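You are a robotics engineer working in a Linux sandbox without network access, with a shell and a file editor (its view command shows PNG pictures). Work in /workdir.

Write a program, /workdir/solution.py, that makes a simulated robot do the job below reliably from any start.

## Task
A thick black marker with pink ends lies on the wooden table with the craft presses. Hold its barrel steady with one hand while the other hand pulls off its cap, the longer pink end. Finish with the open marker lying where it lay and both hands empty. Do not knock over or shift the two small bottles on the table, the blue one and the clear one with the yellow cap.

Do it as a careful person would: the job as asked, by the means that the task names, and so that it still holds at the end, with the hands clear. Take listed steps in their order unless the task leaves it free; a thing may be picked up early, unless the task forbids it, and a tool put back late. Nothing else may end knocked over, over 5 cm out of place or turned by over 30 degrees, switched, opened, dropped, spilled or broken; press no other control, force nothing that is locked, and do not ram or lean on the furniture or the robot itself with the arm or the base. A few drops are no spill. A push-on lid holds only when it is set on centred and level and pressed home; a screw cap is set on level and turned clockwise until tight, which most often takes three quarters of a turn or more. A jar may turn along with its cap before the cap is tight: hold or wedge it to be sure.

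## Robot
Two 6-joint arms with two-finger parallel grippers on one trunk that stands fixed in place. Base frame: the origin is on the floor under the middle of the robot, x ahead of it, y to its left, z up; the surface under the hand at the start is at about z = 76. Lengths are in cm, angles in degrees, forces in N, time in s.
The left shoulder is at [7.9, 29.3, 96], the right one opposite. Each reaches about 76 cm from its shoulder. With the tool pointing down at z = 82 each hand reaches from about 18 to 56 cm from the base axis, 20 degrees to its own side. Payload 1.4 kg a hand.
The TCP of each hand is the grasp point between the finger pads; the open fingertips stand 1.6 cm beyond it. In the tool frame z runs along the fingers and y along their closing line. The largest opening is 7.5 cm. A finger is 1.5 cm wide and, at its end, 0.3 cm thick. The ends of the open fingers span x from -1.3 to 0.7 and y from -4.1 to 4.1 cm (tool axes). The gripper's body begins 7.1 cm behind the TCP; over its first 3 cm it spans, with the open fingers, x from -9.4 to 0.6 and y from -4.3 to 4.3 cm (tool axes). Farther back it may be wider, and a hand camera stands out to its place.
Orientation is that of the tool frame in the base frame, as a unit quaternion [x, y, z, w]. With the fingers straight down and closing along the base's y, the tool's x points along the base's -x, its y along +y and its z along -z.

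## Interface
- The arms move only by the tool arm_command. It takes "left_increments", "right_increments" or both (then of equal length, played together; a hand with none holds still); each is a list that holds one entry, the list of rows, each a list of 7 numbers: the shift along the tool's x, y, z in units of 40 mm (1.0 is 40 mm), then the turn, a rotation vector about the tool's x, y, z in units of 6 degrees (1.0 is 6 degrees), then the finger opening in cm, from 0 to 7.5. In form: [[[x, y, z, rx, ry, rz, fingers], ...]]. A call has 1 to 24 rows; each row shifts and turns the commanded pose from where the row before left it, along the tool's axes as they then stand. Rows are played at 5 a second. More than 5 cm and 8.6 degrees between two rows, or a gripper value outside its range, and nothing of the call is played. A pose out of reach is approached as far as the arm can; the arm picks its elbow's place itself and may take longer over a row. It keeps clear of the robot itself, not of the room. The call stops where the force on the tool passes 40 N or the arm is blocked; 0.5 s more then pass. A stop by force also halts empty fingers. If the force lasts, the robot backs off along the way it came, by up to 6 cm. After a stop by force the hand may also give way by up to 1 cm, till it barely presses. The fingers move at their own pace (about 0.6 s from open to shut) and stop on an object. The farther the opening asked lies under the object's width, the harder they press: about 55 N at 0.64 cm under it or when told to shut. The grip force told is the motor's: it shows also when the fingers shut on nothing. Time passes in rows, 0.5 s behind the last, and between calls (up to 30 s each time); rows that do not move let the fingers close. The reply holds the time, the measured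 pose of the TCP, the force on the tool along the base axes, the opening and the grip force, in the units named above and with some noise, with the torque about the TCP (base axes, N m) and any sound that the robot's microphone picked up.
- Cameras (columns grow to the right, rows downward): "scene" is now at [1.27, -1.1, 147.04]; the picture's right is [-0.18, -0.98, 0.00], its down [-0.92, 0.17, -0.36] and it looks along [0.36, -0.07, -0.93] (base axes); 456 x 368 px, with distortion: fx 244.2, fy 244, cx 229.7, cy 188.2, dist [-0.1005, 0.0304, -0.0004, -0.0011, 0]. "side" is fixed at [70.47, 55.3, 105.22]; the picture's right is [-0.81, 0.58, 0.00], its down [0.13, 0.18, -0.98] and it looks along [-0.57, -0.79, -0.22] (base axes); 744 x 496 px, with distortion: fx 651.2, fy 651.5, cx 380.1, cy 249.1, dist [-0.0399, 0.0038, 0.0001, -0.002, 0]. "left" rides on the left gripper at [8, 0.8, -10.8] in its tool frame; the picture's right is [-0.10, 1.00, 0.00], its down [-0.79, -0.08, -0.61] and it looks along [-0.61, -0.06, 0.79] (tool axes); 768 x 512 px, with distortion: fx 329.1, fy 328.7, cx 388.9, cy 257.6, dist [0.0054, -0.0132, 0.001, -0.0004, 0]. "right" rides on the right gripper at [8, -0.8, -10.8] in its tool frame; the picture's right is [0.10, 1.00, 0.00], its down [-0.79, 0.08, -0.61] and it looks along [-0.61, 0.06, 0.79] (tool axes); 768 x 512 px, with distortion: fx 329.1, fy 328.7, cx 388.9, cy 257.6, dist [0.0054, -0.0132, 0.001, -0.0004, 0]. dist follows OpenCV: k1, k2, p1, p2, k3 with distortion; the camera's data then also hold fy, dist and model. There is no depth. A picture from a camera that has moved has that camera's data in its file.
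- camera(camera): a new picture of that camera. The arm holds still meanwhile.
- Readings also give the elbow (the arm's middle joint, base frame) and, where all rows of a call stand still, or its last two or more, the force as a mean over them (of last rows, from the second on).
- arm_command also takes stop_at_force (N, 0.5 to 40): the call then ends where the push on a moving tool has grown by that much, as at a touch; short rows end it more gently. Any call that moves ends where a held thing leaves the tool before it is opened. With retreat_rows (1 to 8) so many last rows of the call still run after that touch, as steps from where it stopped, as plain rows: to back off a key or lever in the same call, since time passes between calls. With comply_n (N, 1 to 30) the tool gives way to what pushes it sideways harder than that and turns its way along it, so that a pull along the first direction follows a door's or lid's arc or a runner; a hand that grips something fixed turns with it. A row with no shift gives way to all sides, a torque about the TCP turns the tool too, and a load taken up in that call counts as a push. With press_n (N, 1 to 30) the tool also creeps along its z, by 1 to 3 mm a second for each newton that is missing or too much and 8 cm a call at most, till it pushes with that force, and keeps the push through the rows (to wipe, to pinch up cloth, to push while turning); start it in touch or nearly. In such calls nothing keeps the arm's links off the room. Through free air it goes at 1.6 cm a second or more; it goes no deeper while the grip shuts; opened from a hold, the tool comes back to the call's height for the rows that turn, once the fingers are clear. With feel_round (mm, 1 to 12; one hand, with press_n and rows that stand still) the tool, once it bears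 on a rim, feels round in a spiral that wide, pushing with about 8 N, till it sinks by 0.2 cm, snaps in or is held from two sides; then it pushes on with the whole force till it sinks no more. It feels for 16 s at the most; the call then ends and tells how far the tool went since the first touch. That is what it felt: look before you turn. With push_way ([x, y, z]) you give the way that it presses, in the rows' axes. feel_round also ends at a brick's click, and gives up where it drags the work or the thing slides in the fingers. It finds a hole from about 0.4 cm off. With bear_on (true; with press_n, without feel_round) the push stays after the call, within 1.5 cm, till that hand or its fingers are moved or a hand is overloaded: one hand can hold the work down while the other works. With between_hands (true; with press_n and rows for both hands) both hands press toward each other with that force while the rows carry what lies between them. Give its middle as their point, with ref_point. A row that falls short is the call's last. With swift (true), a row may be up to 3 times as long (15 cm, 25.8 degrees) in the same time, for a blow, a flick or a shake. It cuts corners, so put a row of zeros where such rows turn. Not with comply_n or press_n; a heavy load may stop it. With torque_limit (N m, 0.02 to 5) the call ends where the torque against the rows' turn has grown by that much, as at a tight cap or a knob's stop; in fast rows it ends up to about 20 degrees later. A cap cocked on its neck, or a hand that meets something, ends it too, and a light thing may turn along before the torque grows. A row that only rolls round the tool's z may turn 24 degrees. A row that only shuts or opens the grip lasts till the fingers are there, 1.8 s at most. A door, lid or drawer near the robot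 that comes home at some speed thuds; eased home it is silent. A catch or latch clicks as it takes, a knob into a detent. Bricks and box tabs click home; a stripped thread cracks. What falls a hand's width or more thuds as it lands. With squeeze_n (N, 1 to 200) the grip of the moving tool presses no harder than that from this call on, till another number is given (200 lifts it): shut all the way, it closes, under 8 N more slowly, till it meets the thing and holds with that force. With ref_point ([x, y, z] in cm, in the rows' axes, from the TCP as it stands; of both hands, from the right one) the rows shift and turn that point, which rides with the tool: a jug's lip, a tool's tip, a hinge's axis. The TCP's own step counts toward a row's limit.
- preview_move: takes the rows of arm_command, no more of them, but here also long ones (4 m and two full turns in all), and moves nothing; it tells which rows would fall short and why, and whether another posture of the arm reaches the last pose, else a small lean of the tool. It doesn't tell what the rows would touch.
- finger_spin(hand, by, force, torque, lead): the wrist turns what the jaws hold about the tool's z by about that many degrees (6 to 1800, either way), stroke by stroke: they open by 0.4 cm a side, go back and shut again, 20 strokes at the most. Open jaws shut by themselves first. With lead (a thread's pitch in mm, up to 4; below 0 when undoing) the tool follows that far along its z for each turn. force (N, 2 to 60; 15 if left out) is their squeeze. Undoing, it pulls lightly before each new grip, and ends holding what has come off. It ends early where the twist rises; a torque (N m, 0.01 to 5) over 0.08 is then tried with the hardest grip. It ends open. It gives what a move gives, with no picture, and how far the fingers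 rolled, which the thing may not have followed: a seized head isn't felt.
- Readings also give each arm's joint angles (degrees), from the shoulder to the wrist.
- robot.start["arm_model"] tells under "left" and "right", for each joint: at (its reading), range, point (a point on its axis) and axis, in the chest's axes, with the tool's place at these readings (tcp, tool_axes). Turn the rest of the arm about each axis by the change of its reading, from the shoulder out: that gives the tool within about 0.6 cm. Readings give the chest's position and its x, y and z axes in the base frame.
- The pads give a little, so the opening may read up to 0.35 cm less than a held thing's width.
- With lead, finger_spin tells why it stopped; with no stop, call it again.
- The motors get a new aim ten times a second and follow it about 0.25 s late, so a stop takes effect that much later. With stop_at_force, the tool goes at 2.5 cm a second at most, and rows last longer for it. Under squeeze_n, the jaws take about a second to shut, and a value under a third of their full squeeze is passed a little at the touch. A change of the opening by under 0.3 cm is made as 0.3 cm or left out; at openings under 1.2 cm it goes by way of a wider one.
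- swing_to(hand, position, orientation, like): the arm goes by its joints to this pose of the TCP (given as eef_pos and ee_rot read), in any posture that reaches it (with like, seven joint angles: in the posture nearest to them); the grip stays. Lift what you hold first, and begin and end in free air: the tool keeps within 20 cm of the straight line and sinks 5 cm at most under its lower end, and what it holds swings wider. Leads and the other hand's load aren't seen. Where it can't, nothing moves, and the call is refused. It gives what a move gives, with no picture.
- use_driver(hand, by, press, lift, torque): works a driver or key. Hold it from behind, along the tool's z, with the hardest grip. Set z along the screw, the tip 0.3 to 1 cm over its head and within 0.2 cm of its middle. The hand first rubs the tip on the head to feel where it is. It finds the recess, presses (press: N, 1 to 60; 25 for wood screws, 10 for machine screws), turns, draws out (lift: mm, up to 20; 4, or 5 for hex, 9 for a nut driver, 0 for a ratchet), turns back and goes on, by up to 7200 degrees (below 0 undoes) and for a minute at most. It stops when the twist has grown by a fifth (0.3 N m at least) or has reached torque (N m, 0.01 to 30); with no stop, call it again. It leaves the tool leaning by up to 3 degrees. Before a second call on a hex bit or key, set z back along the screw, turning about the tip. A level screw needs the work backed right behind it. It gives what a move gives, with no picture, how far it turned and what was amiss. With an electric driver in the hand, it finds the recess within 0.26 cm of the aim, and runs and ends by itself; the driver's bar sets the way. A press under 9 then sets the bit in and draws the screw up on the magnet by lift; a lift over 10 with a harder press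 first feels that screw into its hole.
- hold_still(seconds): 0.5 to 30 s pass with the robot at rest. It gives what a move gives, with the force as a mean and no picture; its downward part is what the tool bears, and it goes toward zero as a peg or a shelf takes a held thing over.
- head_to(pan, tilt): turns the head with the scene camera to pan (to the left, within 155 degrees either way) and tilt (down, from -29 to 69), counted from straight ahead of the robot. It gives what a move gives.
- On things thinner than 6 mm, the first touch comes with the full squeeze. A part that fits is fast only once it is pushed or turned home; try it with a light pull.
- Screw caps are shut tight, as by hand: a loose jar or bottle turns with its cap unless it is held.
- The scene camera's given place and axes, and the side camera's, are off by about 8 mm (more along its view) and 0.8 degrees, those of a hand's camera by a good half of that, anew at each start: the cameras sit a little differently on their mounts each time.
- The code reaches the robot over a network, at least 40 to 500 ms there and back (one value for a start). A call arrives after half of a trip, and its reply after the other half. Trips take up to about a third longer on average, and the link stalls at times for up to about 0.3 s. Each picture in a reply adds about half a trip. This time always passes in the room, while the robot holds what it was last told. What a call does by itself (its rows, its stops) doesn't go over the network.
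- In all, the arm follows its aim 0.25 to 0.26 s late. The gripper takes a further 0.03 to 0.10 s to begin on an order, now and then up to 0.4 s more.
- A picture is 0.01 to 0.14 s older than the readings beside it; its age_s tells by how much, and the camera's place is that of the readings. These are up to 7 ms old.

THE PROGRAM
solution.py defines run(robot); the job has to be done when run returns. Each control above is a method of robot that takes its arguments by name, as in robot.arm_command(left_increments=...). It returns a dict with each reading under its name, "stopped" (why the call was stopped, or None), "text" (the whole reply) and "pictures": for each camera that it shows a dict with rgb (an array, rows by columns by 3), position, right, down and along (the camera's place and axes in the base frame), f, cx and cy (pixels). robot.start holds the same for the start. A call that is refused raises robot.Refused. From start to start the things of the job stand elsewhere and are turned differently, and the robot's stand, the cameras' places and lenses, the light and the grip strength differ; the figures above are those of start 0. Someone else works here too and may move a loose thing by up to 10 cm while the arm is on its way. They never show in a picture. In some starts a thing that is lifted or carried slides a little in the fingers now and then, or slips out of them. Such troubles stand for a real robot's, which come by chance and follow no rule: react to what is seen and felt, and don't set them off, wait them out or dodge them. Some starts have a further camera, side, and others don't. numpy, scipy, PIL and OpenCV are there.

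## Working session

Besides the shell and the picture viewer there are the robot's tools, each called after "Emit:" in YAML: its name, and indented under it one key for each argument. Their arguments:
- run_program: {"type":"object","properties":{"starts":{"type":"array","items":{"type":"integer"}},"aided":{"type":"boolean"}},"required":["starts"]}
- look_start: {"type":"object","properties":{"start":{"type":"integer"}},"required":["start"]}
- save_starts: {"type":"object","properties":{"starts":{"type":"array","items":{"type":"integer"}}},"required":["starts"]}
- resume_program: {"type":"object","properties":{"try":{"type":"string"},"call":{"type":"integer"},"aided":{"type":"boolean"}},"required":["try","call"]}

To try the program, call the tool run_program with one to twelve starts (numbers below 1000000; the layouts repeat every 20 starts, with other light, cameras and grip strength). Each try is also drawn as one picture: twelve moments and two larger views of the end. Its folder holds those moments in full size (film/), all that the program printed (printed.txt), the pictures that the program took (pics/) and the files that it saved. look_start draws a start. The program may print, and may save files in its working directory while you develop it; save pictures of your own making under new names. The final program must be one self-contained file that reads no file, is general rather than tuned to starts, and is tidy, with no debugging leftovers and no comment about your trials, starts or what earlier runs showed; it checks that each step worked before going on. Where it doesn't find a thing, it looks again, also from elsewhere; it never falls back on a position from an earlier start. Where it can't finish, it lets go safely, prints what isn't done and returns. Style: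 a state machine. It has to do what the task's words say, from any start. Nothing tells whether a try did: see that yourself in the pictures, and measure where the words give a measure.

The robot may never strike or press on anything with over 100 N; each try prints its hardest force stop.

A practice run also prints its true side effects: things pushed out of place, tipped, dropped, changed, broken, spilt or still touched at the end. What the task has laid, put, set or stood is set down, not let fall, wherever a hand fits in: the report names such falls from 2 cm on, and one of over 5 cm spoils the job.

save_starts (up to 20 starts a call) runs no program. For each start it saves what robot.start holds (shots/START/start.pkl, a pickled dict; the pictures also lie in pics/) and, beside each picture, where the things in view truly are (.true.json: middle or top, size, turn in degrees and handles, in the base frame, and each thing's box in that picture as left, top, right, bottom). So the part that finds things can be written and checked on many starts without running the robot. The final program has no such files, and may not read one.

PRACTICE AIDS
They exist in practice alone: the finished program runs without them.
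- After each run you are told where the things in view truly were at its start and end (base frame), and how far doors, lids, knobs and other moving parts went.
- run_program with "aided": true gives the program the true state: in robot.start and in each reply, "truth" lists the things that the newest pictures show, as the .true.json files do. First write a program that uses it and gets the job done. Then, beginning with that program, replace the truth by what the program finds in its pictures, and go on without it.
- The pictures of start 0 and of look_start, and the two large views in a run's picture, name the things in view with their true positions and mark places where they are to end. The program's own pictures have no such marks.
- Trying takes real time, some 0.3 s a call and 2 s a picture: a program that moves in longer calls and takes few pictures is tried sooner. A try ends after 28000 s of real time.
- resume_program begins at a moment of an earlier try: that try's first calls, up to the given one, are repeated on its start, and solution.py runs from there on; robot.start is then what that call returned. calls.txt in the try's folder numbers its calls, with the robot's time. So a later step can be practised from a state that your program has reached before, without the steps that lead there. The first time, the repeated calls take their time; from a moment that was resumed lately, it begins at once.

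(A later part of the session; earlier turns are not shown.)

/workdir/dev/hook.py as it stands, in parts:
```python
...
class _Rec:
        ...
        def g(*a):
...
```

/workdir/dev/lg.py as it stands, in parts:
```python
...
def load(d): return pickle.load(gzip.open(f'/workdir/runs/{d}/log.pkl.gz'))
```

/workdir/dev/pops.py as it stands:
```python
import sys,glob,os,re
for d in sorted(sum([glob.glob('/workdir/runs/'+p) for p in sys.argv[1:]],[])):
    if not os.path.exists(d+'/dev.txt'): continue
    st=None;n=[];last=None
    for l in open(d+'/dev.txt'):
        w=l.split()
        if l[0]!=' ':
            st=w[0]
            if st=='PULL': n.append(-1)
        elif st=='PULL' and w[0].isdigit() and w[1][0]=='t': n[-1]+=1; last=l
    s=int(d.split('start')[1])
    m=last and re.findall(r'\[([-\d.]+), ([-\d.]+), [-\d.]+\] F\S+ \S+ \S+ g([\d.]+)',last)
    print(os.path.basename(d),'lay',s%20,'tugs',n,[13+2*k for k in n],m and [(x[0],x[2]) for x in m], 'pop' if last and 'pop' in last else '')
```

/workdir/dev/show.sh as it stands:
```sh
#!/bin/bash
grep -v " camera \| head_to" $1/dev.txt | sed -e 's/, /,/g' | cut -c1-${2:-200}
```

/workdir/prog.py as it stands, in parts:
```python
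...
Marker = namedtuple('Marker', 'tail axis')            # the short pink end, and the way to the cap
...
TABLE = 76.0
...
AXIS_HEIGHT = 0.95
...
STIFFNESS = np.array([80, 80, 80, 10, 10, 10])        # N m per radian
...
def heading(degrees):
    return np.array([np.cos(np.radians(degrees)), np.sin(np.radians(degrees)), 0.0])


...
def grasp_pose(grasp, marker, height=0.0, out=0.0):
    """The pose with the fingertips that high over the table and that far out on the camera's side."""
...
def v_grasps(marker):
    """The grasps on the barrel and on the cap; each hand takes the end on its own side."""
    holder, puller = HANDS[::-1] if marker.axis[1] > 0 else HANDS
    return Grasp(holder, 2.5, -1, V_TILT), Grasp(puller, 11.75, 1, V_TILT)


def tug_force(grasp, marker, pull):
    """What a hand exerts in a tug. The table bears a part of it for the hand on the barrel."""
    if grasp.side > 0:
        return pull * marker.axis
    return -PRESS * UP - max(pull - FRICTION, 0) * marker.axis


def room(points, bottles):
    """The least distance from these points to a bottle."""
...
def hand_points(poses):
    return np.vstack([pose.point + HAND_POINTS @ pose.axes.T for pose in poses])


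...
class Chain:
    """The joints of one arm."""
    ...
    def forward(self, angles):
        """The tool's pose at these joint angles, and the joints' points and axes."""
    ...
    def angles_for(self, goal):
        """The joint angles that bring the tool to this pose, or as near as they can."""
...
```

Emit:
run_program:
  starts: [100,101,102,103,104,105,106,107,108,109,110,111]

```text
start 100: the program ran to its end; ended at 432 s after 290 calls; force stops 0; side effects: none; picture: runs/021_start100/film.png
truly, at the start (base frame, cm): art marker middle [33.0, 1.1, 77.0], turned 180.0 degrees; ink refill bottle middle [31.5, -39.9, 82.4], turned 53.0 degrees; sample bottle middle [39.0, 20.0, 80.1], turned 180.0 degrees; lid middle [39.0, 20.0, 83.8], turned 180.0 degrees; marker cap middle [33.0, 6.2, 77.0], turned 180.0 degrees; gift tag middle [52.0, 21.0, 76.0], turned -94.0 degrees; mushroom postcard middle [55.0, 7.5, 76.0], turned -180.0 degrees; stamp card middle [52.0, 33.0, 76.0], turned -89.0 degrees; lid middle [31.5, -39.9, 88.3], turned 53.0 degrees; gift tag middle [63.0, 21.0, 76.0], turned -85.0 degrees; cat postcard middle [55.0, -5.0, 76.0], turned 179.0 degrees; carded strawberry bag middle [55.0, -19.5, 76.2], turned -91.0 degrees; stamp card middle [63.0, 33.0, 76.0], turned -93.0 degrees; red ink pad middle [51.0, 48.0, 76.7], turned -90.0 degrees; carded bear bag middle [55.0, -32.0, 76.2], turned -92.0 degrees; thank you stamp middle [62.0, 48.0, 79.7], turned -90.0 degrees
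truly, at the end (base frame, cm): art marker middle [32.8, 0.9, 76.9], turned 179.0 degrees; ink refill bottle middle [31.5, -39.9, 82.4], turned 53.0 degrees; sample bottle middle [39.0, 20.0, 80.1], turned 180.0 degrees; lid middle [31.5, -39.9, 88.3], turned 53.0 degrees; red ink pad middle [51.0, 48.0, 76.7], turned -90.0 degrees; heart badge middle [50.5, -46.5, 76.3], turned 161.0 degrees; mushroom badge middle [50.5, -55.0, 76.3], turned 151.0 degrees; lid middle [39.0, 20.0, 83.8], turned 180.0 degrees; stamp card middle [52.0, 33.0, 76.0], turned -89.0 degrees; finished work tray middle [35.0, -77.0, 77.7], turned -90.0 degrees; fish badge middle [59.0, -46.5, 76.3], turned 155.0 degrees; cat badge middle [59.0, -55.0, 76.3], turned -166.0 degrees; pencil middle [58.0, 59.0, 76.3], turned 178.0 degrees; thank you stamp middle [62.0, 48.0, 79.7], turned -90.0 degrees; pencil middle [58.0, 62.6, 76.3], turned -178.0 degrees; carded bear bag middle [55.0, -32.0, 76.2], turned -92.0 degrees
PULL: the cap has not come off
REACH: the left hand does not see the marker
Done: the cap is off and the open marker lies where it lay.

start 101: the program ran to its end; ended at 125 s after 95 calls; force stops 0; side effects: none; picture: runs/021_start101/film.png
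truly, at the start (base frame, cm): art marker middle [33.0, 1.1, 77.0], turned 180.0 degrees; ink refill bottle middle [36.2, -21.5, 82.4], turned 93.0 degrees; sample bottle middle [39.0, 20.0, 80.1], turned 180.0 degrees; lid middle [36.2, -21.5, 88.3], turned 93.0 degrees; lid middle [39.0, 20.0, 83.8], turned 180.0 degrees; marker cap middle [33.0, 6.2, 77.0], turned 180.0 degrees; carded strawberry bag middle [55.0, -19.5, 76.2], turned -91.0 degrees; cat postcard middle [55.0, -5.0, 76.0], turned 179.0 degrees; gift tag middle [52.0, 21.0, 76.0], turned -94.0 degrees; mushroom postcard middle [55.0, 7.5, 76.0], turned -180.0 degrees; carded bear bag middle [55.0, -32.0, 76.2], turned -92.0 degrees; stamp card middle [52.0, 33.0, 76.0], turned -89.0 degrees; gift tag middle [63.0, 21.0, 76.0], turned -85.0 degrees; heart badge middle [50.5, -46.5, 76.3], turned 161.0 degrees
truly, at the end (base frame, cm): art marker middle [32.9, 0.6, 76.9], turned -179.0 degrees; ink refill bottle middle [36.2, -21.5, 82.4], turned 93.0 degrees; sample bottle middle [39.0, 20.0, 80.1], turned 180.0 degrees; red ink pad middle [51.0, 48.0, 76.7], turned -90.0 degrees; heart badge middle [50.5, -46.5, 76.3], turned 161.0 degrees; mushroom badge middle [50.5, -55.0, 76.3], turned 151.0 degrees; lid middle [36.2, -21.5, 88.3], turned 93.0 degrees; lid middle [39.0, 20.0, 83.8], turned 180.0 degrees; stamp card middle [52.0, 33.0, 76.0], turned -89.0 degrees; finished work tray middle [35.0, -77.0, 77.7], turned -90.0 degrees; cloud sticker pack middle [31.0, 76.6, 76.9], turned -90.0 degrees; fish badge middle [59.0, -46.5, 76.3], turned 155.0 degrees; cat badge middle [59.0, -55.0, 76.3], turned -166.0 degrees; pencil middle [58.0, 59.0, 76.3], turned 178.0 degrees; thank you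 stamp middle [62.0, 48.0, 79.7], turned -90.0 degrees; pencil middle [58.0, 62.6, 76.3], turned -178.0 degrees
Done: the cap is off and the open marker lies where it lay.

start 102: the program ran to its end; ended at 61 s after 49 calls; force stops 0; side effects: none; picture: runs/021_start102/film.png
truly, at the start (base frame, cm): art marker middle [33.0, 1.1, 77.0], turned 180.0 degrees; ink refill bottle middle [36.4, -26.4, 82.4], turned 101.0 degrees; sample bottle middle [39.0, 20.0, 80.1], turned 180.0 degrees; lid middle [39.0, 20.0, 83.8], turned 180.0 degrees; lid middle [36.4, -26.4, 88.3], turned 101.0 degrees; marker cap middle [33.0, 6.2, 77.0], turned 180.0 degrees; gift tag middle [52.0, 21.0, 76.0], turned -94.0 degrees; carded strawberry bag middle [55.0, -19.5, 76.2], turned -91.0 degrees; cat postcard middle [55.0, -5.0, 76.0], turned 179.0 degrees; mushroom postcard middle [55.0, 7.5, 76.0], turned -180.0 degrees; stamp card middle [52.0, 33.0, 76.0], turned -89.0 degrees; carded bear bag middle [55.0, -32.0, 76.2], turned -92.0 degrees; gift tag middle [63.0, 21.0, 76.0], turned -85.0 degrees; stamp card middle [63.0, 33.0, 76.0], turned -93.0 degrees; red ink pad middle [51.0, 48.0, 76.7], turned -90.0 degrees; heart badge middle [50.5, -46.5, 76.3], turned 161.0 degrees
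truly, at the end (base frame, cm): art marker middle [33.3, 1.2, 76.9], turned -180.0 degrees; ink refill bottle middle [36.4, -26.4, 82.4], turned 101.0 degrees; sample bottle middle [39.0, 20.0, 80.1], turned 180.0 degrees; lid middle [36.4, -26.4, 88.3], turned 101.0 degrees; red ink pad middle [51.0, 48.0, 76.7], turned -90.0 degrees; heart badge middle [50.5, -46.5, 76.3], turned 161.0 degrees; mushroom badge middle [50.5, -55.0, 76.3], turned 151.0 degrees; lid middle [39.0, 20.0, 83.8], turned 180.0 degrees; stamp card middle [52.0, 33.0, 76.0], turned -89.0 degrees; cloud sticker pack middle [31.0, 76.6, 76.9], turned -90.0 degrees; finished work tray middle [35.0, -77.0, 77.7], turned -90.0 degrees; fish badge middle [59.0, -46.5, 76.3], turned 155.0 degrees; pencil middle [58.0, 59.0, 76.3], turned 178.0 degrees; cat badge middle [59.0, -55.0, 76.3], turned -166.0 degrees; thank you stamp middle [62.0, 48.0, 79.7], turned -90.0 degrees; pencil middle [58.0, 62.6, 76.3], turned -178.0 degrees
Done: the cap is off and the open marker lies where it lay.

start 103: the program ran to its end; ended at 69 s after 52 calls; force stops 0; side effects: none; picture: runs/021_start103/film.png
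truly, at the start (base frame, cm): art marker middle [38.0, 1.1, 77.0], turned 180.0 degrees; ink refill bottle middle [45.7, -41.4, 82.4], turned 154.0 degrees; sample bottle middle [44.0, 20.0, 80.1], turned 180.0 degrees; lid middle [44.0, 20.0, 83.8], turned 180.0 degrees; marker cap middle [38.0, 6.2, 77.0], turned 180.0 degrees; gift tag middle [57.0, 21.0, 76.0], turned -94.0 degrees; mushroom postcard middle [60.0, 7.5, 76.0], turned -180.0 degrees; stamp card middle [57.0, 33.0, 76.0], turned -89.0 degrees; lid middle [45.7, -41.4, 88.3], turned 154.0 degrees; cat postcard middle [60.0, -5.0, 76.0], turned 179.0 degrees; carded strawberry bag middle [60.0, -19.5, 76.2], turned -91.0 degrees; gift tag middle [68.0, 21.0, 76.0], turned -85.0 degrees; carded bear bag middle [60.0, -32.0, 76.2], turned -92.0 degrees; stamp card middle [68.0, 33.0, 76.0], turned -93.0 degrees; red ink pad middle [56.0, 48.0, 76.7], turned -90.0 degrees
truly, at the end (base frame, cm): art marker middle [37.9, 1.2, 76.9], turned -180.0 degrees; ink refill bottle middle [45.7, -41.4, 82.4], turned 154.0 degrees; sample bottle middle [44.0, 20.0, 80.1], turned 180.0 degrees; lid middle [45.7, -41.4, 88.3], turned 154.0 degrees; red ink pad middle [56.0, 48.0, 76.7], turned -90.0 degrees; heart badge middle [55.5, -46.5, 76.3], turned 161.0 degrees; mushroom badge middle [55.5, -55.0, 76.3], turned 151.0 degrees; cloud sticker pack middle [36.0, 76.6, 76.9], turned -90.0 degrees; lid middle [44.0, 20.0, 83.8], turned 180.0 degrees; finished work tray middle [40.0, -77.0, 77.7], turned -90.0 degrees; stamp card middle [57.0, 33.0, 76.0], turned -89.0 degrees; pencil middle [63.0, 59.0, 76.3], turned 178.0 degrees; fish badge middle [64.0, -46.5, 76.3], turned 155.0 degrees; restock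 tray middle [36.0, 82.0, 77.0], turned -90.0 degrees; cat badge middle [64.0, -55.0, 76.3], turned -166.0 degrees; pencil middle [63.0, 62.6, 76.3], turned -178.0 degrees
Done: the cap is off and the open marker lies where it lay.

start 104: the program ran to its end; ended at 137 s after 96 calls; force stops 0; side effects: none; picture: runs/021_start104/film.png
truly, at the start (base frame, cm): art marker middle [33.0, 1.1, 77.0], turned 180.0 degrees; ink refill bottle middle [33.3, -25.0, 82.4], turned 117.0 degrees; sample bottle middle [39.0, 20.0, 80.1], turned 180.0 degrees; lid middle [33.3, -25.0, 88.3], turned 117.0 degrees; lid middle [39.0, 20.0, 83.8], turned 180.0 degrees; marker cap middle [33.0, 6.2, 77.0], turned 180.0 degrees; carded strawberry bag middle [55.0, -19.5, 76.2], turned -91.0 degrees; gift tag middle [52.0, 21.0, 76.0], turned -94.0 degrees; cat postcard middle [55.0, -5.0, 76.0], turned 179.0 degrees; stamp card middle [52.0, 33.0, 76.0], turned -89.0 degrees; mushroom postcard middle [55.0, 7.5, 76.0], turned -180.0 degrees; carded bear bag middle [55.0, -32.0, 76.2], turned -92.0 degrees; gift tag middle [63.0, 21.0, 76.0], turned -85.0 degrees; stamp card middle [63.0, 33.0, 76.0], turned -93.0 degrees; heart badge middle [50.5, -46.5, 76.3], turned 161.0 degrees; red ink pad middle [51.0, 48.0, 76.7], turned -90.0 degrees
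truly, at the end (base frame, cm): art marker middle [33.3, 1.0, 76.9], turned -179.0 degrees; ink refill bottle middle [33.3, -25.0, 82.4], turned 117.0 degrees; sample bottle middle [39.0, 20.0, 80.1], turned 180.0 degrees; lid middle [33.3, -25.0, 88.3], turned 117.0 degrees; red ink pad middle [51.0, 48.0, 76.7], turned -90.0 degrees; heart badge middle [50.5, -46.5, 76.3], turned 161.0 degrees; mushroom badge middle [50.5, -55.0, 76.3], turned 151.0 degrees; lid middle [39.0, 20.0, 83.8], turned 180.0 degrees; stamp card middle [52.0, 33.0, 76.0], turned -89.0 degrees; cloud sticker pack middle [31.0, 76.6, 76.9], turned -90.0 degrees; fish badge middle [59.0, -46.5, 76.3], turned 155.0 degrees; pencil middle [58.0, 59.0, 76.3], turned 178.0 degrees; cat badge middle [59.0, -55.0, 76.3], turned -166.0 degrees; finished work tray middle [35.0, -77.0, 77.7], turned -90.0 degrees; carded bear bag middle [55.0, -32.0, 76.2], turned -92.0 degrees; thank you stamp middle [62.0, 48.0, 79.7], turned -90.0 degrees
Done: the cap is off and the open marker lies where it lay.

start 105: the program ran to its end; ended at 63 s after 49 calls; force stops 0; side effects: none; picture: runs/021_start105/film.png
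truly, at the start (base frame, cm): art marker middle [38.0, -3.9, 77.0], turned 180.0 degrees; ink refill bottle middle [42.7, -32.0, 82.4], turned -107.0 degrees; sample bottle middle [44.0, 15.0, 80.1], turned 180.0 degrees; lid middle [42.7, -32.0, 88.3], turned -107.0 degrees; lid middle [44.0, 15.0, 83.8], turned 180.0 degrees; marker cap middle [38.0, 1.2, 77.0], turned 180.0 degrees; carded strawberry bag middle [60.0, -24.5, 76.2], turned -91.0 degrees; carded bear bag middle [60.0, -37.0, 76.2], turned -92.0 degrees; cat postcard middle [60.0, -10.0, 76.0], turned 179.0 degrees; gift tag middle [57.0, 16.0, 76.0], turned -94.0 degrees; mushroom postcard middle [60.0, 2.5, 76.0], turned -180.0 degrees; heart badge middle [55.5, -51.5, 76.3], turned 161.0 degrees; stamp card middle [57.0, 28.0, 76.0], turned -89.0 degrees; fish badge middle [64.0, -51.5, 76.3], turned 155.0 degrees; gift tag middle [68.0, 16.0, 76.0], turned -85.0 degrees; mushroom badge middle [55.5, -60.0, 76.3], turned 151.0 degrees
truly, at the end (base frame, cm): art marker middle [38.3, -3.8, 76.9], turned 179.0 degrees; ink refill bottle middle [42.7, -32.0, 82.4], turned -107.0 degrees; sample bottle middle [44.0, 15.0, 80.1], turned 180.0 degrees; lid middle [42.7, -32.0, 88.3], turned -107.0 degrees; cloud sticker pack middle [36.0, 71.6, 76.9], turned -90.0 degrees; heart badge middle [55.5, -51.5, 76.3], turned 161.0 degrees; red ink pad middle [56.0, 43.0, 76.7], turned -90.0 degrees; mushroom badge middle [55.5, -60.0, 76.3], turned 151.0 degrees; restock tray middle [36.0, 77.0, 77.0], turned -90.0 degrees; carded bear bag middle [60.0, -37.0, 76.2], turned -92.0 degrees; pencil middle [63.0, 54.0, 76.3], turned 178.0 degrees; pencil middle [63.0, 57.6, 76.3], turned -178.0 degrees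; fish badge middle [64.0, -51.5, 76.3], turned 155.0 degrees; fish memo block middle [57.0, 71.0, 77.1], turned -86.0 degrees; flower sticker pack middle [36.0, 82.4, 76.9], turned -90.0 degrees; pencil middle [63.0, 61.2, 76.3], turned 177.0 degrees
Done: the cap is off and the open marker lies where it lay.

start 106: the program ran to its end; ended at 65 s after 52 calls; force stops 0; side effects: none; picture: runs/021_start106/film.png
truly, at the start (base frame, cm): art marker middle [33.0, 1.1, 77.0], turned 180.0 degrees; ink refill bottle middle [39.9, -16.3, 82.4], turned -174.0 degrees; sample bottle middle [39.0, 20.0, 80.1], turned 180.0 degrees; lid middle [39.9, -16.3, 88.3], turned -174.0 degrees; lid middle [39.0, 20.0, 83.8], turned 180.0 degrees; marker cap middle [33.0, 6.2, 77.0], turned 180.0 degrees; carded strawberry bag middle [55.0, -19.5, 76.2], turned -91.0 degrees; cat postcard middle [55.0, -5.0, 76.0], turned 179.0 degrees; carded bear bag middle [55.0, -32.0, 76.2], turned -92.0 degrees; mushroom postcard middle [55.0, 7.5, 76.0], turned -180.0 degrees; heart badge middle [50.5, -46.5, 76.3], turned 161.0 degrees; gift tag middle [52.0, 21.0, 76.0], turned -94.0 degrees; fish badge middle [59.0, -46.5, 76.3], turned 155.0 degrees; stamp card middle [52.0, 33.0, 76.0], turned -89.0 degrees; mushroom badge middle [50.5, -55.0, 76.3], turned 151.0 degrees
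truly, at the end (base frame, cm): art marker middle [32.9, 1.2, 76.9], turned 180.0 degrees; ink refill bottle middle [39.9, -16.3, 82.4], turned -174.0 degrees; sample bottle middle [39.0, 20.0, 80.1], turned 180.0 degrees; heart badge middle [50.5, -46.5, 76.3], turned 161.0 degrees; mushroom badge middle [50.5, -55.0, 76.3], turned 151.0 degrees; red ink pad middle [51.0, 48.0, 76.7], turned -90.0 degrees; lid middle [39.0, 20.0, 83.8], turned 180.0 degrees; cloud sticker pack middle [31.0, 76.6, 76.9], turned -90.0 degrees; stamp card middle [52.0, 33.0, 76.0], turned -89.0 degrees; fish badge middle [59.0, -46.5, 76.3], turned 155.0 degrees; finished work tray middle [35.0, -77.0, 77.7], turned -90.0 degrees; cat badge middle [59.0, -55.0, 76.3], turned -166.0 degrees; pencil middle [58.0, 59.0, 76.3], turned 178.0 degrees; lid middle [39.9, -16.3, 88.3], turned -174.0 degrees; carded bear bag middle [55.0, -32.0, 76.2], turned -92.0 degrees; thank you stamp middle [62.0, 48.0, 79.7], turned -90.0 degrees
Done: the cap is off and the open marker lies where it lay.

start 107: the program ran to its end; ended at 75 s after 50 calls; force stops 0; side effects: none; picture: runs/021_start107/film.png
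truly, at the start (base frame, cm): art marker middle [33.0, 1.1, 77.0], turned 180.0 degrees; ink refill bottle middle [31.9, -31.7, 82.4], turned -27.0 degrees; sample bottle middle [39.0, 20.0, 80.1], turned 180.0 degrees; lid middle [39.0, 20.0, 83.8], turned 180.0 degrees; lid middle [31.9, -31.7, 88.3], turned -27.0 degrees; marker cap middle [33.0, 6.2, 77.0], turned 180.0 degrees; gift tag middle [52.0, 21.0, 76.0], turned -94.0 degrees; carded strawberry bag middle [55.0, -19.5, 76.2], turned -91.0 degrees; mushroom postcard middle [55.0, 7.5, 76.0], turned -180.0 degrees; cat postcard middle [55.0, -5.0, 76.0], turned 179.0 degrees; stamp card middle [52.0, 33.0, 76.0], turned -89.0 degrees; carded bear bag middle [55.0, -32.0, 76.2], turned -92.0 degrees; gift tag middle [63.0, 21.0, 76.0], turned -85.0 degrees; stamp card middle [63.0, 33.0, 76.0], turned -93.0 degrees; heart badge middle [50.5, -46.5, 76.3], turned 161.0 degrees; red ink pad middle [51.0, 48.0, 76.7], turned -90.0 degrees
truly, at the end (base frame, cm): art marker middle [33.2, 1.0, 76.9], turned 180.0 degrees; ink refill bottle middle [31.9, -31.7, 82.4], turned -27.0 degrees; sample bottle middle [39.0, 20.0, 80.1], turned 180.0 degrees; lid middle [31.9, -31.7, 88.3], turned -27.0 degrees; heart badge middle [50.5, -46.5, 76.3], turned 161.0 degrees; red ink pad middle [51.0, 48.0, 76.7], turned -90.0 degrees; mushroom badge middle [50.5, -55.0, 76.3], turned 151.0 degrees; lid middle [39.0, 20.0, 83.8], turned 180.0 degrees; stamp card middle [52.0, 33.0, 76.0], turned -89.0 degrees; fish badge middle [59.0, -46.5, 76.3], turned 155.0 degrees; cloud sticker pack middle [31.0, 76.6, 76.9], turned -90.0 degrees; finished work tray middle [35.0, -77.0, 77.7], turned -90.0 degrees; cat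 badge middle [59.0, -55.0, 76.3], turned -166.0 degrees; pencil middle [58.0, 59.0, 76.3], turned 178.0 degrees; thank you stamp middle [62.0, 48.0, 79.7], turned -90.0 degrees; carded bear bag middle [55.0, -32.0, 76.2], turned -92.0 degrees
Done: the cap is off and the open marker lies where it lay.

start 108: the program ran to its end; ended at 64 s after 49 calls; force stops 0; side effects: none; picture: runs/021_start108/film.png
truly, at the start (base frame, cm): art marker middle [33.0, 1.1, 77.0], turned -180.0 degrees; ink refill bottle middle [43.0, -33.9, 82.4], turned -38.0 degrees; sample bottle middle [39.0, 20.0, 80.1], turned 180.0 degrees; lid middle [39.0, 20.0, 83.8], turned 180.0 degrees; marker cap middle [33.0, 6.2, 77.0], turned -180.0 degrees; lid middle [43.0, -33.9, 88.3], turned -38.0 degrees; cat postcard middle [55.0, -5.0, 76.0], turned 179.0 degrees; carded strawberry bag middle [55.0, -19.5, 76.2], turned -91.0 degrees; gift tag middle [52.0, 21.0, 76.0], turned -94.0 degrees; mushroom postcard middle [55.0, 7.5, 76.0], turned -180.0 degrees; carded bear bag middle [55.0, -32.0, 76.2], turned -92.0 degrees; stamp card middle [52.0, 33.0, 76.0], turned -89.0 degrees; gift tag middle [63.0, 21.0, 76.0], turned -85.0 degrees; heart badge middle [50.5, -46.5, 76.3], turned 161.0 degrees; stamp card middle [63.0, 33.0, 76.0], turned -93.0 degrees
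truly, at the end (base frame, cm): art marker middle [32.8, 1.4, 76.9], turned -180.0 degrees; ink refill bottle middle [43.0, -33.9, 82.4], turned -38.0 degrees; sample bottle middle [39.0, 20.0, 80.1], turned 180.0 degrees; lid middle [43.0, -33.9, 88.3], turned -38.0 degrees; heart badge middle [50.5, -46.5, 76.3], turned 161.0 degrees; mushroom badge middle [50.5, -55.0, 76.3], turned 151.0 degrees; red ink pad middle [51.0, 48.0, 76.7], turned -90.0 degrees; cloud sticker pack middle [31.0, 76.6, 76.9], turned -90.0 degrees; fish badge middle [59.0, -46.5, 76.3], turned 156.0 degrees; lid middle [39.0, 20.0, 83.8], turned 180.0 degrees; stamp card middle [52.0, 33.0, 76.0], turned -89.0 degrees; cat badge middle [59.0, -55.0, 76.3], turned -166.0 degrees; pencil middle [58.0, 59.0, 76.3], turned 178.0 degrees; finished work tray middle [35.0, -77.0, 77.7], turned -90.0 degrees; carded bear bag middle [55.0, -32.0, 76.2], turned -92.0 degrees; pencil middle [58.0, 62.6, 76.3], turned -178.0 degrees
Done: the cap is off and the open marker lies where it lay.

start 109: the program ran to its end; ended at 58 s after 48 calls; force stops 0; side effects: none; picture: runs/021_start109/film.png
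truly, at the start (base frame, cm): art marker middle [33.0, 1.1, 77.0], turned 180.0 degrees; ink refill bottle middle [37.6, -42.6, 82.4], turned 111.0 degrees; sample bottle middle [39.0, 20.0, 80.1], turned 180.0 degrees; lid middle [39.0, 20.0, 83.8], turned 180.0 degrees; marker cap middle [33.0, 6.2, 77.0], turned 180.0 degrees; cat postcard middle [55.0, -5.0, 76.0], turned 179.0 degrees; lid middle [37.6, -42.6, 88.3], turned 111.0 degrees; carded strawberry bag middle [55.0, -19.5, 76.2], turned -91.0 degrees; gift tag middle [52.0, 21.0, 76.0], turned -94.0 degrees; mushroom postcard middle [55.0, 7.5, 76.0], turned -180.0 degrees; stamp card middle [52.0, 33.0, 76.0], turned -89.0 degrees; carded bear bag middle [55.0, -32.0, 76.2], turned -92.0 degrees; gift tag middle [63.0, 21.0, 76.0], turned -85.0 degrees
truly, at the end (base frame, cm): art marker middle [32.6, 1.0, 76.9], turned -180.0 degrees; ink refill bottle middle [37.6, -42.6, 82.4], turned 111.0 degrees; sample bottle middle [39.0, 20.0, 80.1], turned 180.0 degrees; lid middle [37.6, -42.6, 88.3], turned 111.0 degrees; heart badge middle [50.5, -46.5, 76.3], turned 161.0 degrees; red ink pad middle [51.0, 48.0, 76.7], turned -90.0 degrees; mushroom badge middle [50.5, -55.0, 76.3], turned 151.0 degrees; cloud sticker pack middle [31.0, 76.6, 76.9], turned -90.0 degrees; lid middle [39.0, 20.0, 83.8], turned 180.0 degrees; stamp card middle [52.0, 33.0, 76.0], turned -89.0 degrees; fish badge middle [59.0, -46.5, 76.3], turned 155.0 degrees; cat badge middle [59.0, -55.0, 76.3], turned -166.0 degrees; finished work tray middle [35.0, -77.0, 77.7], turned -90.0 degrees; pencil middle [58.0, 59.0, 76.3], turned 178.0 degrees; carded bear bag middle [55.0, -32.0, 76.2], turned -92.0 degrees; thank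 you stamp middle [62.0, 48.0, 79.7], turned -90.0 degrees
Done: the cap is off and the open marker lies where it lay.

start 110: the program ran to its end; ended at 82 s after 51 calls; force stops 0; side effects: none; picture: runs/021_start110/film.png
truly, at the start (base frame, cm): art marker middle [38.0, 1.1, 77.0], turned 180.0 degrees; ink refill bottle middle [30.7, -25.2, 82.4], turned -131.0 degrees; sample bottle middle [44.0, 20.0, 80.1], turned 180.0 degrees; lid middle [30.7, -25.2, 88.3], turned -131.0 degrees; marker cap middle [38.0, 6.2, 77.0], turned 180.0 degrees; lid middle [44.0, 20.0, 83.8], turned 180.0 degrees; carded strawberry bag middle [60.0, -19.5, 76.2], turned -91.0 degrees; cat postcard middle [60.0, -5.0, 76.0], turned 179.0 degrees; carded bear bag middle [60.0, -32.0, 76.2], turned -92.0 degrees; mushroom postcard middle [60.0, 7.5, 76.0], turned -180.0 degrees; heart badge middle [55.5, -46.5, 76.3], turned 161.0 degrees; gift tag middle [57.0, 21.0, 76.0], turned -94.0 degrees
truly, at the end (base frame, cm): art marker middle [38.0, 1.1, 76.9], turned -180.0 degrees; ink refill bottle middle [30.7, -25.2, 82.4], turned -131.0 degrees; sample bottle middle [44.0, 20.0, 80.1], turned 180.0 degrees; lid middle [30.7, -25.2, 88.3], turned -131.0 degrees; red ink pad middle [56.0, 48.0, 76.7], turned -90.0 degrees; heart badge middle [55.5, -46.5, 76.3], turned 161.0 degrees; mushroom badge middle [55.5, -55.0, 76.3], turned 151.0 degrees; cloud sticker pack middle [36.0, 76.6, 76.9], turned -90.0 degrees; finished work tray middle [40.0, -77.0, 77.7], turned -90.0 degrees; lid middle [44.0, 20.0, 83.8], turned 180.0 degrees; stamp card middle [57.0, 33.0, 76.0], turned -89.0 degrees; restock tray middle [36.0, 82.0, 77.0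], turned -90.0 degrees; pencil middle [63.0, 59.0, 76.3], turned 178.0 degrees; fish badge middle [64.0, -46.5, 76.3], turned 155.0 degrees; cat badge middle [64.0, -55.0, 76.3], turned -166.0 degrees; pencil middle [63.0, 62.6, 76.3], turned -178.0 degrees
Done: the cap is off and the open marker lies where it lay.

start 111: the program ran to its end; ended at 78 s after 51 calls; force stops 0; side effects: none; picture: runs/021_start111/film.png
truly, at the start (base frame, cm): art marker middle [33.0, 1.1, 77.0], turned 180.0 degrees; ink refill bottle middle [31.5, -37.0, 82.4], turned 32.0 degrees; sample bottle middle [39.0, 20.0, 80.1], turned 180.0 degrees; lid middle [39.0, 20.0, 83.8], turned 180.0 degrees; marker cap middle [33.0, 6.2, 77.0], turned 180.0 degrees; lid middle [31.5, -37.0, 88.3], turned 32.0 degrees; gift tag middle [52.0, 21.0, 76.0], turned -94.0 degrees; carded strawberry bag middle [55.0, -19.5, 76.2], turned -91.0 degrees; stamp card middle [52.0, 33.0, 76.0], turned -89.0 degrees; mushroom postcard middle [55.0, 7.5, 76.0], turned -180.0 degrees; cat postcard middle [55.0, -5.0, 76.0], turned 179.0 degrees; carded bear bag middle [55.0, -32.0, 76.2], turned -92.0 degrees; gift tag middle [63.0, 21.0, 76.0], turned -85.0 degrees; stamp card middle [63.0, 33.0, 76.0], turned -93.0 degrees; red ink pad middle [51.0, 48.0, 76.7], turned -90.0 degrees; heart badge middle [50.5, -46.5, 76.3], turned 161.0 degrees
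truly, at the end (base frame, cm): art marker middle [32.9, 1.3, 76.9], turned -179.0 degrees; ink refill bottle middle [31.5, -37.0, 82.4], turned 32.0 degrees; sample bottle middle [39.0, 20.0, 80.1], turned 180.0 degrees; lid middle [31.5, -37.0, 88.3], turned 32.0 degrees; red ink pad middle [51.0, 48.0, 76.7], turned -90.0 degrees; heart badge middle [50.5, -46.5, 76.3], turned 161.0 degrees; mushroom badge middle [50.5, -55.0, 76.3], turned 151.0 degrees; lid middle [39.0, 20.0, 83.8], turned 180.0 degrees; stamp card middle [52.0, 33.0, 76.0], turned -89.0 degrees; cloud sticker pack middle [31.0, 76.6, 76.9], turned -90.0 degrees; finished work tray middle [35.0, -77.0, 77.7], turned -90.0 degrees; fish badge middle [59.0, -46.5, 76.3], turned 155.0 degrees; pencil middle [58.0, 59.0, 76.3], turned 178.0 degrees; cat badge middle [59.0, -55.0, 76.3], turned -166.0 degrees; thank you stamp middle [62.0, 48.0, 79.7], turned -90.0 degrees; pencil middle [58.0, 62.6, 76.3], turned -178.0 degrees
Done: the cap is off and the open marker lies where it lay.
```

```bash
cd /workdir && python3 dev/pops.py '021*'; tail -1 runs/021_start100/dev.txt | sed 's/.*TRAIL//'; grep "  marker\|State\.\|!!" runs/021_start100/dev.txt | sed 's/array//g; s/{.*}//' | cut -c1-130;  dev/show.sh runs/021_start100 170 | sed -n '/^GRIP/,/^SURVEY/p' | head -24
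```

```text
021_start100 lay 0 tugs [8, 8] [29, 29] [('28.81', '1.85'), ('28.92', '1.72')] pop
021_start101 lay 1 tugs [5] [23] [('28.36', '1.91'), ('29.41', '1.78')] pop
021_start102 lay 2 tugs [3] [19] [('32.55', '1.99'), ('32.04', '1.86')] pop
021_start103 lay 3 tugs [7] [27] [('38.45', '1.99'), ('37.99', '1.85')] pop
021_start104 lay 4 tugs [4] [21] [('30.1', '1.77'), ('29.36', '1.73')] pop
021_start105 lay 5 tugs [4] [21] [('38.63', '1.98'), ('37.77', '1.83')] pop
021_start106 lay 6 tugs [7] [27] [('33.25', '2.01'), ('32.92', '1.86')] pop
021_start107 lay 7 tugs [5] [23] [('33.07', '2.02'), ('32.48', '1.87')] pop
021_start108 lay 8 tugs [4] [21] [('33.78', '1.99'), ('32.37', '1.87')] pop
021_start109 lay 9 tugs [4] [21] [('33.34', '2.0'), ('32.19', '1.85')] pop
021_start110 lay 10 tugs [6] [25] [('38.11', '2.01'), ('37.46', '1.85')] pop
021_start111 lay 11 tugs [5] [23] [('33.04', '2.0'), ('32.76', '1.85')] pop
 cali surv deci reac grip pull reco surv deci carr surv deci carr surv deci carr surv deci carr surv deci carr surv deci carr surv deci reac reco surv deci reac grip pull set_ surv deci carr surv deci
  marker [31.92  1.8  76.95] yaw 0.1 out -0.08  off home 0.00 0.0
   State.REACH None [-3.01  5.    0.  ]
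  !! Setback('the cap has not come off')
  marker [32.24  2.2  76.95] yaw -0.0 out -0.12  off home 0.51 0.1
   State.CARRY (Grasp(hand='right', along=5.0, side=-1, tilt=15.0), ([28.  ,  3.65, 76.95])) [-3.  5.  0.]
  marker [27.84  3.47 76.95] yaw 0.1 out -0.15  off home 4.41 0.0
   State.CARRY (Grasp(hand='right', along=5.0, side=-1, tilt=15.0), ([28.  ,  3.65, 76.95])) [-3.  5.  0.]
  marker [27.89  3.76 76.95] yaw 0.3 out -0.13  off home 4.48 0.2
   State.CARRY (Grasp(hand='right', along=5.0, side=-1, tilt=15.0), ([28.  ,  4.65, 76.95])) [-3.  5.  0.]
  marker [27.92  4.66 76.95] yaw 0.2 out -0.04  off home 4.91 0.1
   State.CARRY (Grasp(hand='right', along=5.0, side=-1, tilt=15.0), ([28.  ,  5.65, 76.95])) [-3.  5.  0.]
  marker [27.77  5.59 76.95] yaw -0.2 out -0.07  off home 5.62 0.3
   State.CARRY (Grasp(hand='right', along=5.0, side=-1, tilt=15.0), ([28.  ,  5.65, 76.95])) [-3.  5.  0.]
  marker [27.72  5.22 76.95] yaw -0.4 out -0.19  off home 5.41 0.5
   State.CARRY (Grasp(hand='right', along=5.0, side=-1, tilt=15.0), ([28.  ,  5.65, 76.95])) [-3.  5.  0.]
  marker [27.97  5.82 76.95] yaw 0.9 out -0.05  off home 5.64 0.8
   State.REACH (Grasp(hand='right', along=5.0, side=-1, tilt=15.0), ([28.  ,  5.65, 76.95])) [-3.08  4.95  0.  ]
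  !! Setback('the left hand does not see the marker')
  marker [27.95  5.87 76.95] yaw 0.7 out -0.11  off home 5.68 0.6
   State.REACH (Grasp(hand='right', along=5.0, side=-1, tilt=15.0), ([28.  ,  5.65, 76.95])) [-3.06  4.96  0.  ]
  marker [27.92  5.78 76.95] yaw 1.0 None  off home 5.64 0.9
   State.CARRY (Grasp(hand='right', along=5.0, side=-1, tilt=15.0), ([31.92,  1.8 , 76.95])) [-3.06  4.96  0.  ]
  marker [31.74  1.66 76.95] yaw -2.0 None  off home 0.22 2.1
   State.END (Grasp(hand='right', along=5.0, side=-1, tilt=15.0), ([31.92,  1.8 , 76.95])) [-3.06  4.96  0.  ]
GRIP
  24 t28.8 n6 R[32.82,-2.73,77.42] F[-1.6,-4.1,10.6] g4.21  
  25 t30.1 n3 R[32.83,-2.73,77.46] F[-0.8,-1.8,3.3] g4.2  
  26 t31.9 n3 R[32.85,-2.74,77.46] F[0.4,-0.6,1.5] g1.87  
  27 t33.8 n5 L[32.45,6.74,78.06] F[-3.4,2.9,9.5] g4.21 r[32.85,-2.74,77.45] F[0.6,-1.6,1.6] g1.86  
  28 t35.0 n2 L[32.45,6.71,78.01] F[-5.9,5.1,15.7] g4.16 r[32.85,-2.74,77.45] F[-0.1,-0.2,1.1] g1.86  
  29 t36.5 n4 L[32.45,6.74,78.11] F[-2.6,2.8,1.2] g4.19 r[32.84,-2.73,77.45] F[-0.4,-0.5,1.4] g1.86  
  30 t38.3 n3 L[32.62,6.75,78.12] F[-0.2,1.1,2.8] g2.02 r[32.82,-2.72,77.45] F[0.2,0.2,1.5] g1.86  
PULL
  31 preview right 10
  32 preview left_ 10
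  33 t41.6 n10 L[32.74,7.14,77.98] F[-1.4,-4.8,4.7] g2.02 R[32.79,-3.04,77.19] F[0.2,-0.8,17.7] g1.86  
  34 t42.8 n2 L[32.71,7.14,77.98] F[0.3,-4.1,4.7] g2.02 R[32.71,-3.04,77.16] F[-1.1,-1.6,17.2] g1.86  
  35 t44.3 n4 L[32.66,7.27,77.93] F[-4.0,-5.8,4.1] g2.02 R[32.69,-2.99,77.15] F[-2.3,-2.6,16.7] g1.86  
  36 t46.0 n4 L[32.67,7.25,77.97] F[-0.3,-4.8,2.7] g2.0 R[32.84,-3.05,77.16] F[-0.1,1.0,16.2] g1.86  
  37 t47.5 n4 L[32.66,7.34,77.95] F[-2.1,-5.3,4.2] g2.0 R[32.81,-2.94,77.15] F[-1.4,0.2,16.4] g1.86  
  38 t49.2 n4 L[32.7,7.29,77.95] F[0.2,-4.6,6.8] g2.0 R[32.86,-3.03,77.15] F[0.3,2.6,16.7] g1.86  
  39 t51.2 n6 L[32.66,7.39,77.93] F[-4.2,-4.3,5.2] g2.0 R[32.87,-2.99,77.16] F[0.9,1.5,15.5] g1.86  
  40 t53.2 n6 L[32.7,7.39,77.96] F[-0.6,-3.8,6.3] g2.0 R[32.74,-2.83,77.14] F[-1.3,0.8,13.6] g1.86  
  41 t55.2 n6 L[32.67,7.44,77.96] F[-2.6,-3.1,5.5] g2.0 R[32.84,-2.89,77.14] F[-1.8,1.3,14.6] g1.86  
  !! Setback('the cap has not come off')
RECOVER
  42 t57.1 n6 L[32.6,7.08,78.12] F[0.0,2.4,3.5] g2.0 R[32.9,-2.49,77.41] F[-1.0,-1.1,2.6] g1.86  
  43 t58.5 n3 L[32.63,7.1,78.03] F[-7.7,4.6,13.6] g2.0 r[32.92,-2.5,77.41] F[-1.4,-1.6,1.9] g1.86  
```

View /workdir/runs/021_start100/film.png

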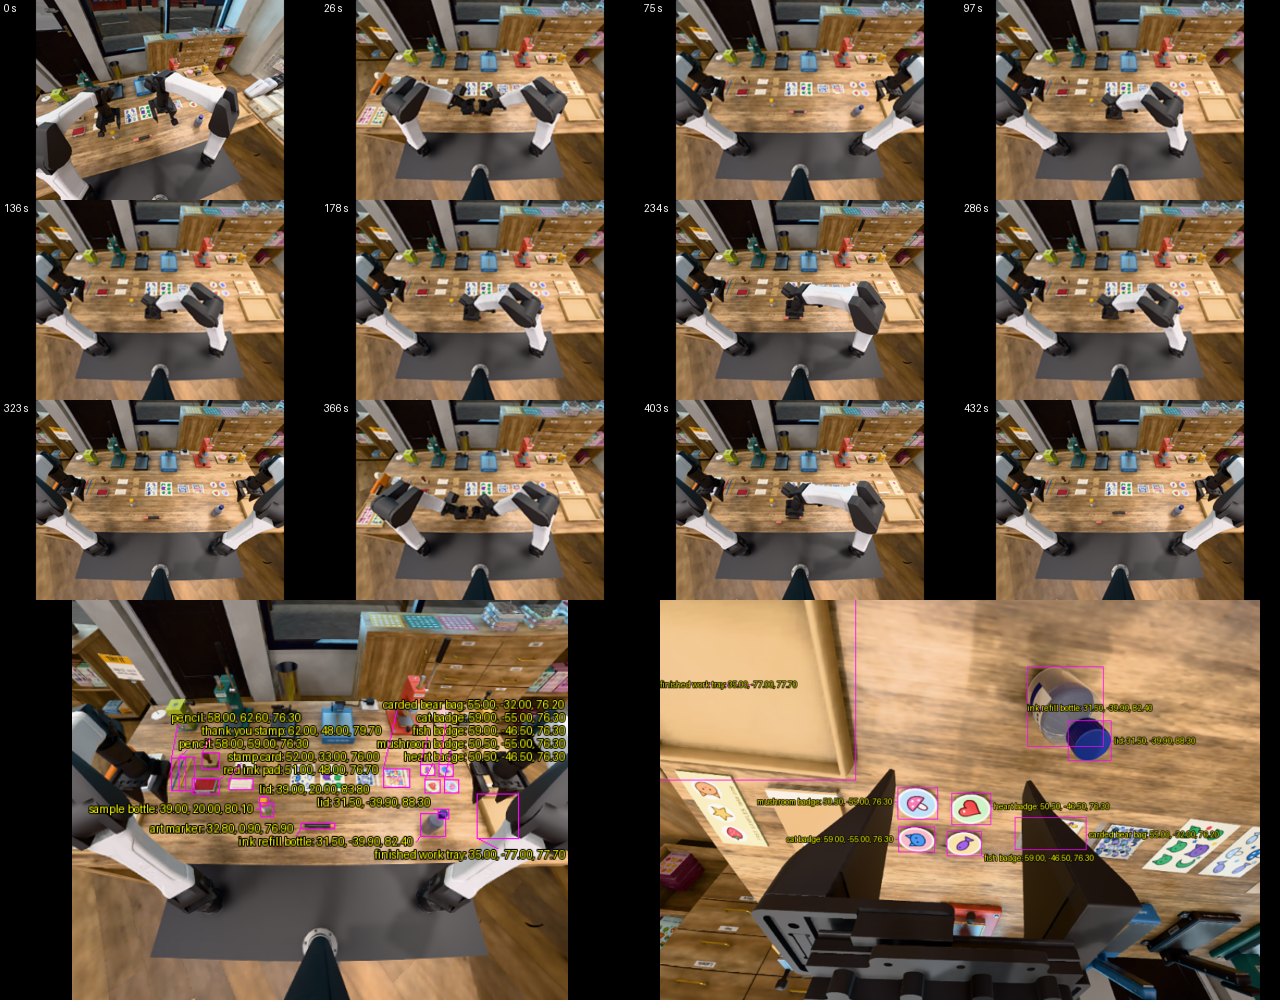

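```bash
cd /workdir && cat > dev/u9.py <<'EOF'
import sys,pickle,json,glob; sys.path.insert(0,'/workdir')
from prog import *
np.set_printoptions(precision=1,suppress=True,linewidth=200)
def lay(s):
    st=pickle.load(open(f'/workdir/shots/{s}/start.pkl','rb')); T={}
    for f in glob.glob(f'/workdir/shots/{s}/pics/*.true.json'):
        j=json.load(open(f)); j=j if isinstance(j,list) else j.get('things',j)
        for t in j: T[t['name']]=t
    c=np.array(T['art marker']['centre']); m=Marker(np.array([c[0],c[1]-5.85,TABLE+AXIS_HEIGHT]),heading(90))
    return st,m,{('yellow' if 'sample' in k else 'blue'):np.array(t['centre'][:2]) for k,t in T.items() if 'bottle' in k}
if __name__=='__main__':
  for s in (0,3,5,12):
    st,m,b=lay(s); g=v_grasps(m)[1]; ch=Chain(st,g.hand); p=grasp_pose(g,m); q=ch.angles_for(p)
    for F in (21,29,37):
        pose,pts,axes=ch.forward(q); dq=np.degrees(np.cross(axes,(pose.point-pts)/100)@tug_force(g,m,F)/STIFFNESS)
        print(s,F,'dq',dq)
        for a in (0.3,0.6,1):
            o=[]
            for w in (0,0.3,0.6,1):
                P=ch.forward(q+dq*np.array([a,a,a,w,w,w]))[0]; o.append('%s %.1f'%(P.point-p.point,room(hand_points([P]),b)))
            if s==0 or F==37: print('    ',a,' | '.join(o))
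EOF
python3 dev/u9.py
```

```text
0 21 dq [-4.1  1.4  3.2 13.5 14.9  0. ]
     0.3 [-0.3  1.  -0.6] 2.2 | [-0.9  2.8 -1.4] 3.0 | [-1.7  4.7 -2. ] 2.6 | [-2.8  7.3 -2.5] 2.4
     0.6 [-0.6  2.  -1.2] 2.8 | [-1.3  3.8 -1.9] 2.3 | [-2.1  5.6 -2.5] 2.2 | [-3.3  8.2 -2.9] 2.5
     1 [-1.   3.2 -1.9] 1.9 | [-1.8  5.  -2.6] 1.8 | [-2.7  6.9 -3.1] 2.2 | [-4.   9.4 -3.5] 2.9
0 29 dq [-5.6  1.9  4.4 18.7 20.6  0. ]
     0.3 [-0.4  1.4 -0.8] 2.4 | [-1.4  3.9 -1.8] 2.5 | [-2.5  6.5 -2.5] 2.4 | [-4.1 10.2 -2.7] 3.0
     0.6 [-0.8  2.7 -1.6] 2.2 | [-1.9  5.2 -2.5] 1.9 | [-3.1  7.8 -3.1] 2.4 | [-4.9 11.4 -3.2] 3.3
     1 [-1.5  4.4 -2.5] 1.6 | [-2.8  6.9 -3.4] 2.2 | [-4.1  9.5 -3.9] 2.9 | [-6.  13.  -3.8] 3.8
0 37 dq [-7.2  2.4  5.6 23.8 26.3  0. ]
     0.3 [-0.5  1.7 -1. ] 2.7 | [-1.8  5.  -2.3] 2.2 | [-3.3  8.4 -2.8] 2.5 | [-5.5 13.  -2.5] 3.8
     0.6 [-1.1  3.4 -2. ] 1.8 | [-2.6  6.6 -3.1] 2.1 | [-4.3 10.  -3.6] 3.0 | [-6.5 14.5 -3.1] 4.2
     1 [-2.1  5.6 -3.2] 1.8 | [-3.8  8.7 -4.1] 2.7 | [-5.7 12.  -4.4] 3.5 | [-8.1 16.4 -3.7] 4.5
3 21 dq [-4.8  1.2  2.7 11.9 15.8 -0. ]
3 29 dq [-6.6  1.7  3.7 16.5 21.8 -0. ]
3 37 dq [-8.5  2.1  4.8 21.  27.8 -0. ]
     0.3 [-0.2  1.9 -1. ] 2.5 | [-1.4  5.  -2.1] 2.0 | [-2.8  8.3 -2.7] 2.0 | [-4.7 12.8 -2.5] 3.2
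     0.6 [-0.4  3.8 -1.9] 1.1 | [-1.8  6.9 -3. ] 1.5 | [-3.4 10.1 -3.4] 2.2 | [-5.5 14.5 -3.1] 3.4
     1 [-1.   6.3 -3. ] 0.8 | [-2.6  9.2 -4. ] 1.5 | [-4.4 12.4 -4.3] 2.4 | [-6.8 16.6 -3.8] 3.3
5 21 dq [-4.8  1.5  3.3 14.6 14.3 -0. ]
5 29 dq [-6.6  2.1  4.5 20.1 19.8 -0. ]
5 37 dq [-8.5  2.6  5.8 25.7 25.2 -0. ]
     0.3 [-0.1  2.2 -1.3] 2.4 | [-1.5  5.5 -2.5] 1.6 | [-3.1  9.  -3.1] 2.2 | [-5.4 13.8 -2.8] 3.4
     0.6 [-0.3  4.4 -2.5] 0.6 | [-1.9  7.6 -3.6] 1.3 | [-3.7 11.1 -4. ] 2.3 | [-6.2 15.7 -3.5] 3.4
     1 [-0.9  7.1 -3.9] 0.3 | [-2.8 10.3 -4.9] 1.2 | [-4.8 13.7 -5.1] 2.0 | [-7.5 18.2 -4.4] 3.2
12 21 dq [-4.1  1.   2.4 10.  16.6 -0. ]
12 29 dq [-5.6  1.4  3.3 13.9 23.  -0. ]
12 37 dq [-7.1  1.8  4.2 17.7 29.3 -0. ]
     0.3 [-0.4  1.4 -0.7] 2.6 | [-1.4  4.4 -1.8] 2.5 | [-2.6  7.5 -2.4] 2.2 | [-4.3 11.8 -2.2] 3.0
     0.6 [-0.9  2.7 -1.4] 2.3 | [-2.1  5.7 -2.4] 2.1 | [-3.4  8.8 -2.9] 2.5 | [-5.2 13.  -2.6] 3.5
     1 [-1.7  4.4 -2.2] 1.8 | [-3.   7.4 -3.1] 2.4 | [-4.5 10.4 -3.5] 3.1 | [-6.6 14.5 -3.1] 4.0
```

```bash
cd /workdir && grep -n -B9 "does not see" runs/021_start100/dev.txt | cut -c1-170; grep -h "sight" runs/021_start100/dev.txt | tail -8 | cut -c1-120
```

```text
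294-  215 camera {'camera': 'right'} 
295-  sight right (array([28.75,  4.63, 76.78]), 'yaw 0.4 pitch 0.0', 'd 0.70 0.1')
296-  216 camera {'camera': 'left'} 
297-  sight left (array([28.72,  4.8 , 77.9 ]), 'yaw 0.9 pitch -0.7', 'd 0.40 0.3')
298-  217 t312.9 n7 L[28.68, 10.74, 81.44] F[3.7, 1.0, 0.7] g4.2 R[28.83, 1.04, 80.43] F[-0.3, -1.4, 4.0] g4.2  
299-  218 camera {'camera': 'right'} 
300-  sight right (array([28.86,  4.77, 76.68]), 'yaw 0.4 pitch 0.5', 'd 0.18 0.0')
301-  219 camera {'camera': 'left'} 
302-  sight left None
303:  !! Setback('the left hand does not see the marker')
  sight right (array([28.39,  5.31, 76.39]), 'yaw 0.4 pitch 1.2', 'd 0.71 0.4')
  sight left (array([29.18,  4.55, 77.81]), 'yaw 1.3 pitch -0.6', 'd 1.80 0.6')
  sight right (array([28.73,  4.66, 76.71]), 'yaw 0.4 pitch 0.1', 'd 0.74 0.1')
  sight left (array([28.7 ,  4.88, 77.91]), 'yaw 0.8 pitch -0.6', 'd 0.58 0.5')
  sight right (array([28.84,  4.75, 76.68]), 'yaw 0.4 pitch 0.5', 'd 0.15 0.0')
  sight left (array([28.7 ,  4.97, 77.79]), 'yaw 0.8 pitch -1.0', 'd 0.09 0.0')
  sight right (array([28.44,  4.44, 76.95]), 'yaw 0.0 pitch 0.0', 'd 1.44 1.0')
  sight right (array([28.77,  4.51, 76.95]), 'yaw -1.0 pitch 0.0', 'd 0.34 1.0')
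```

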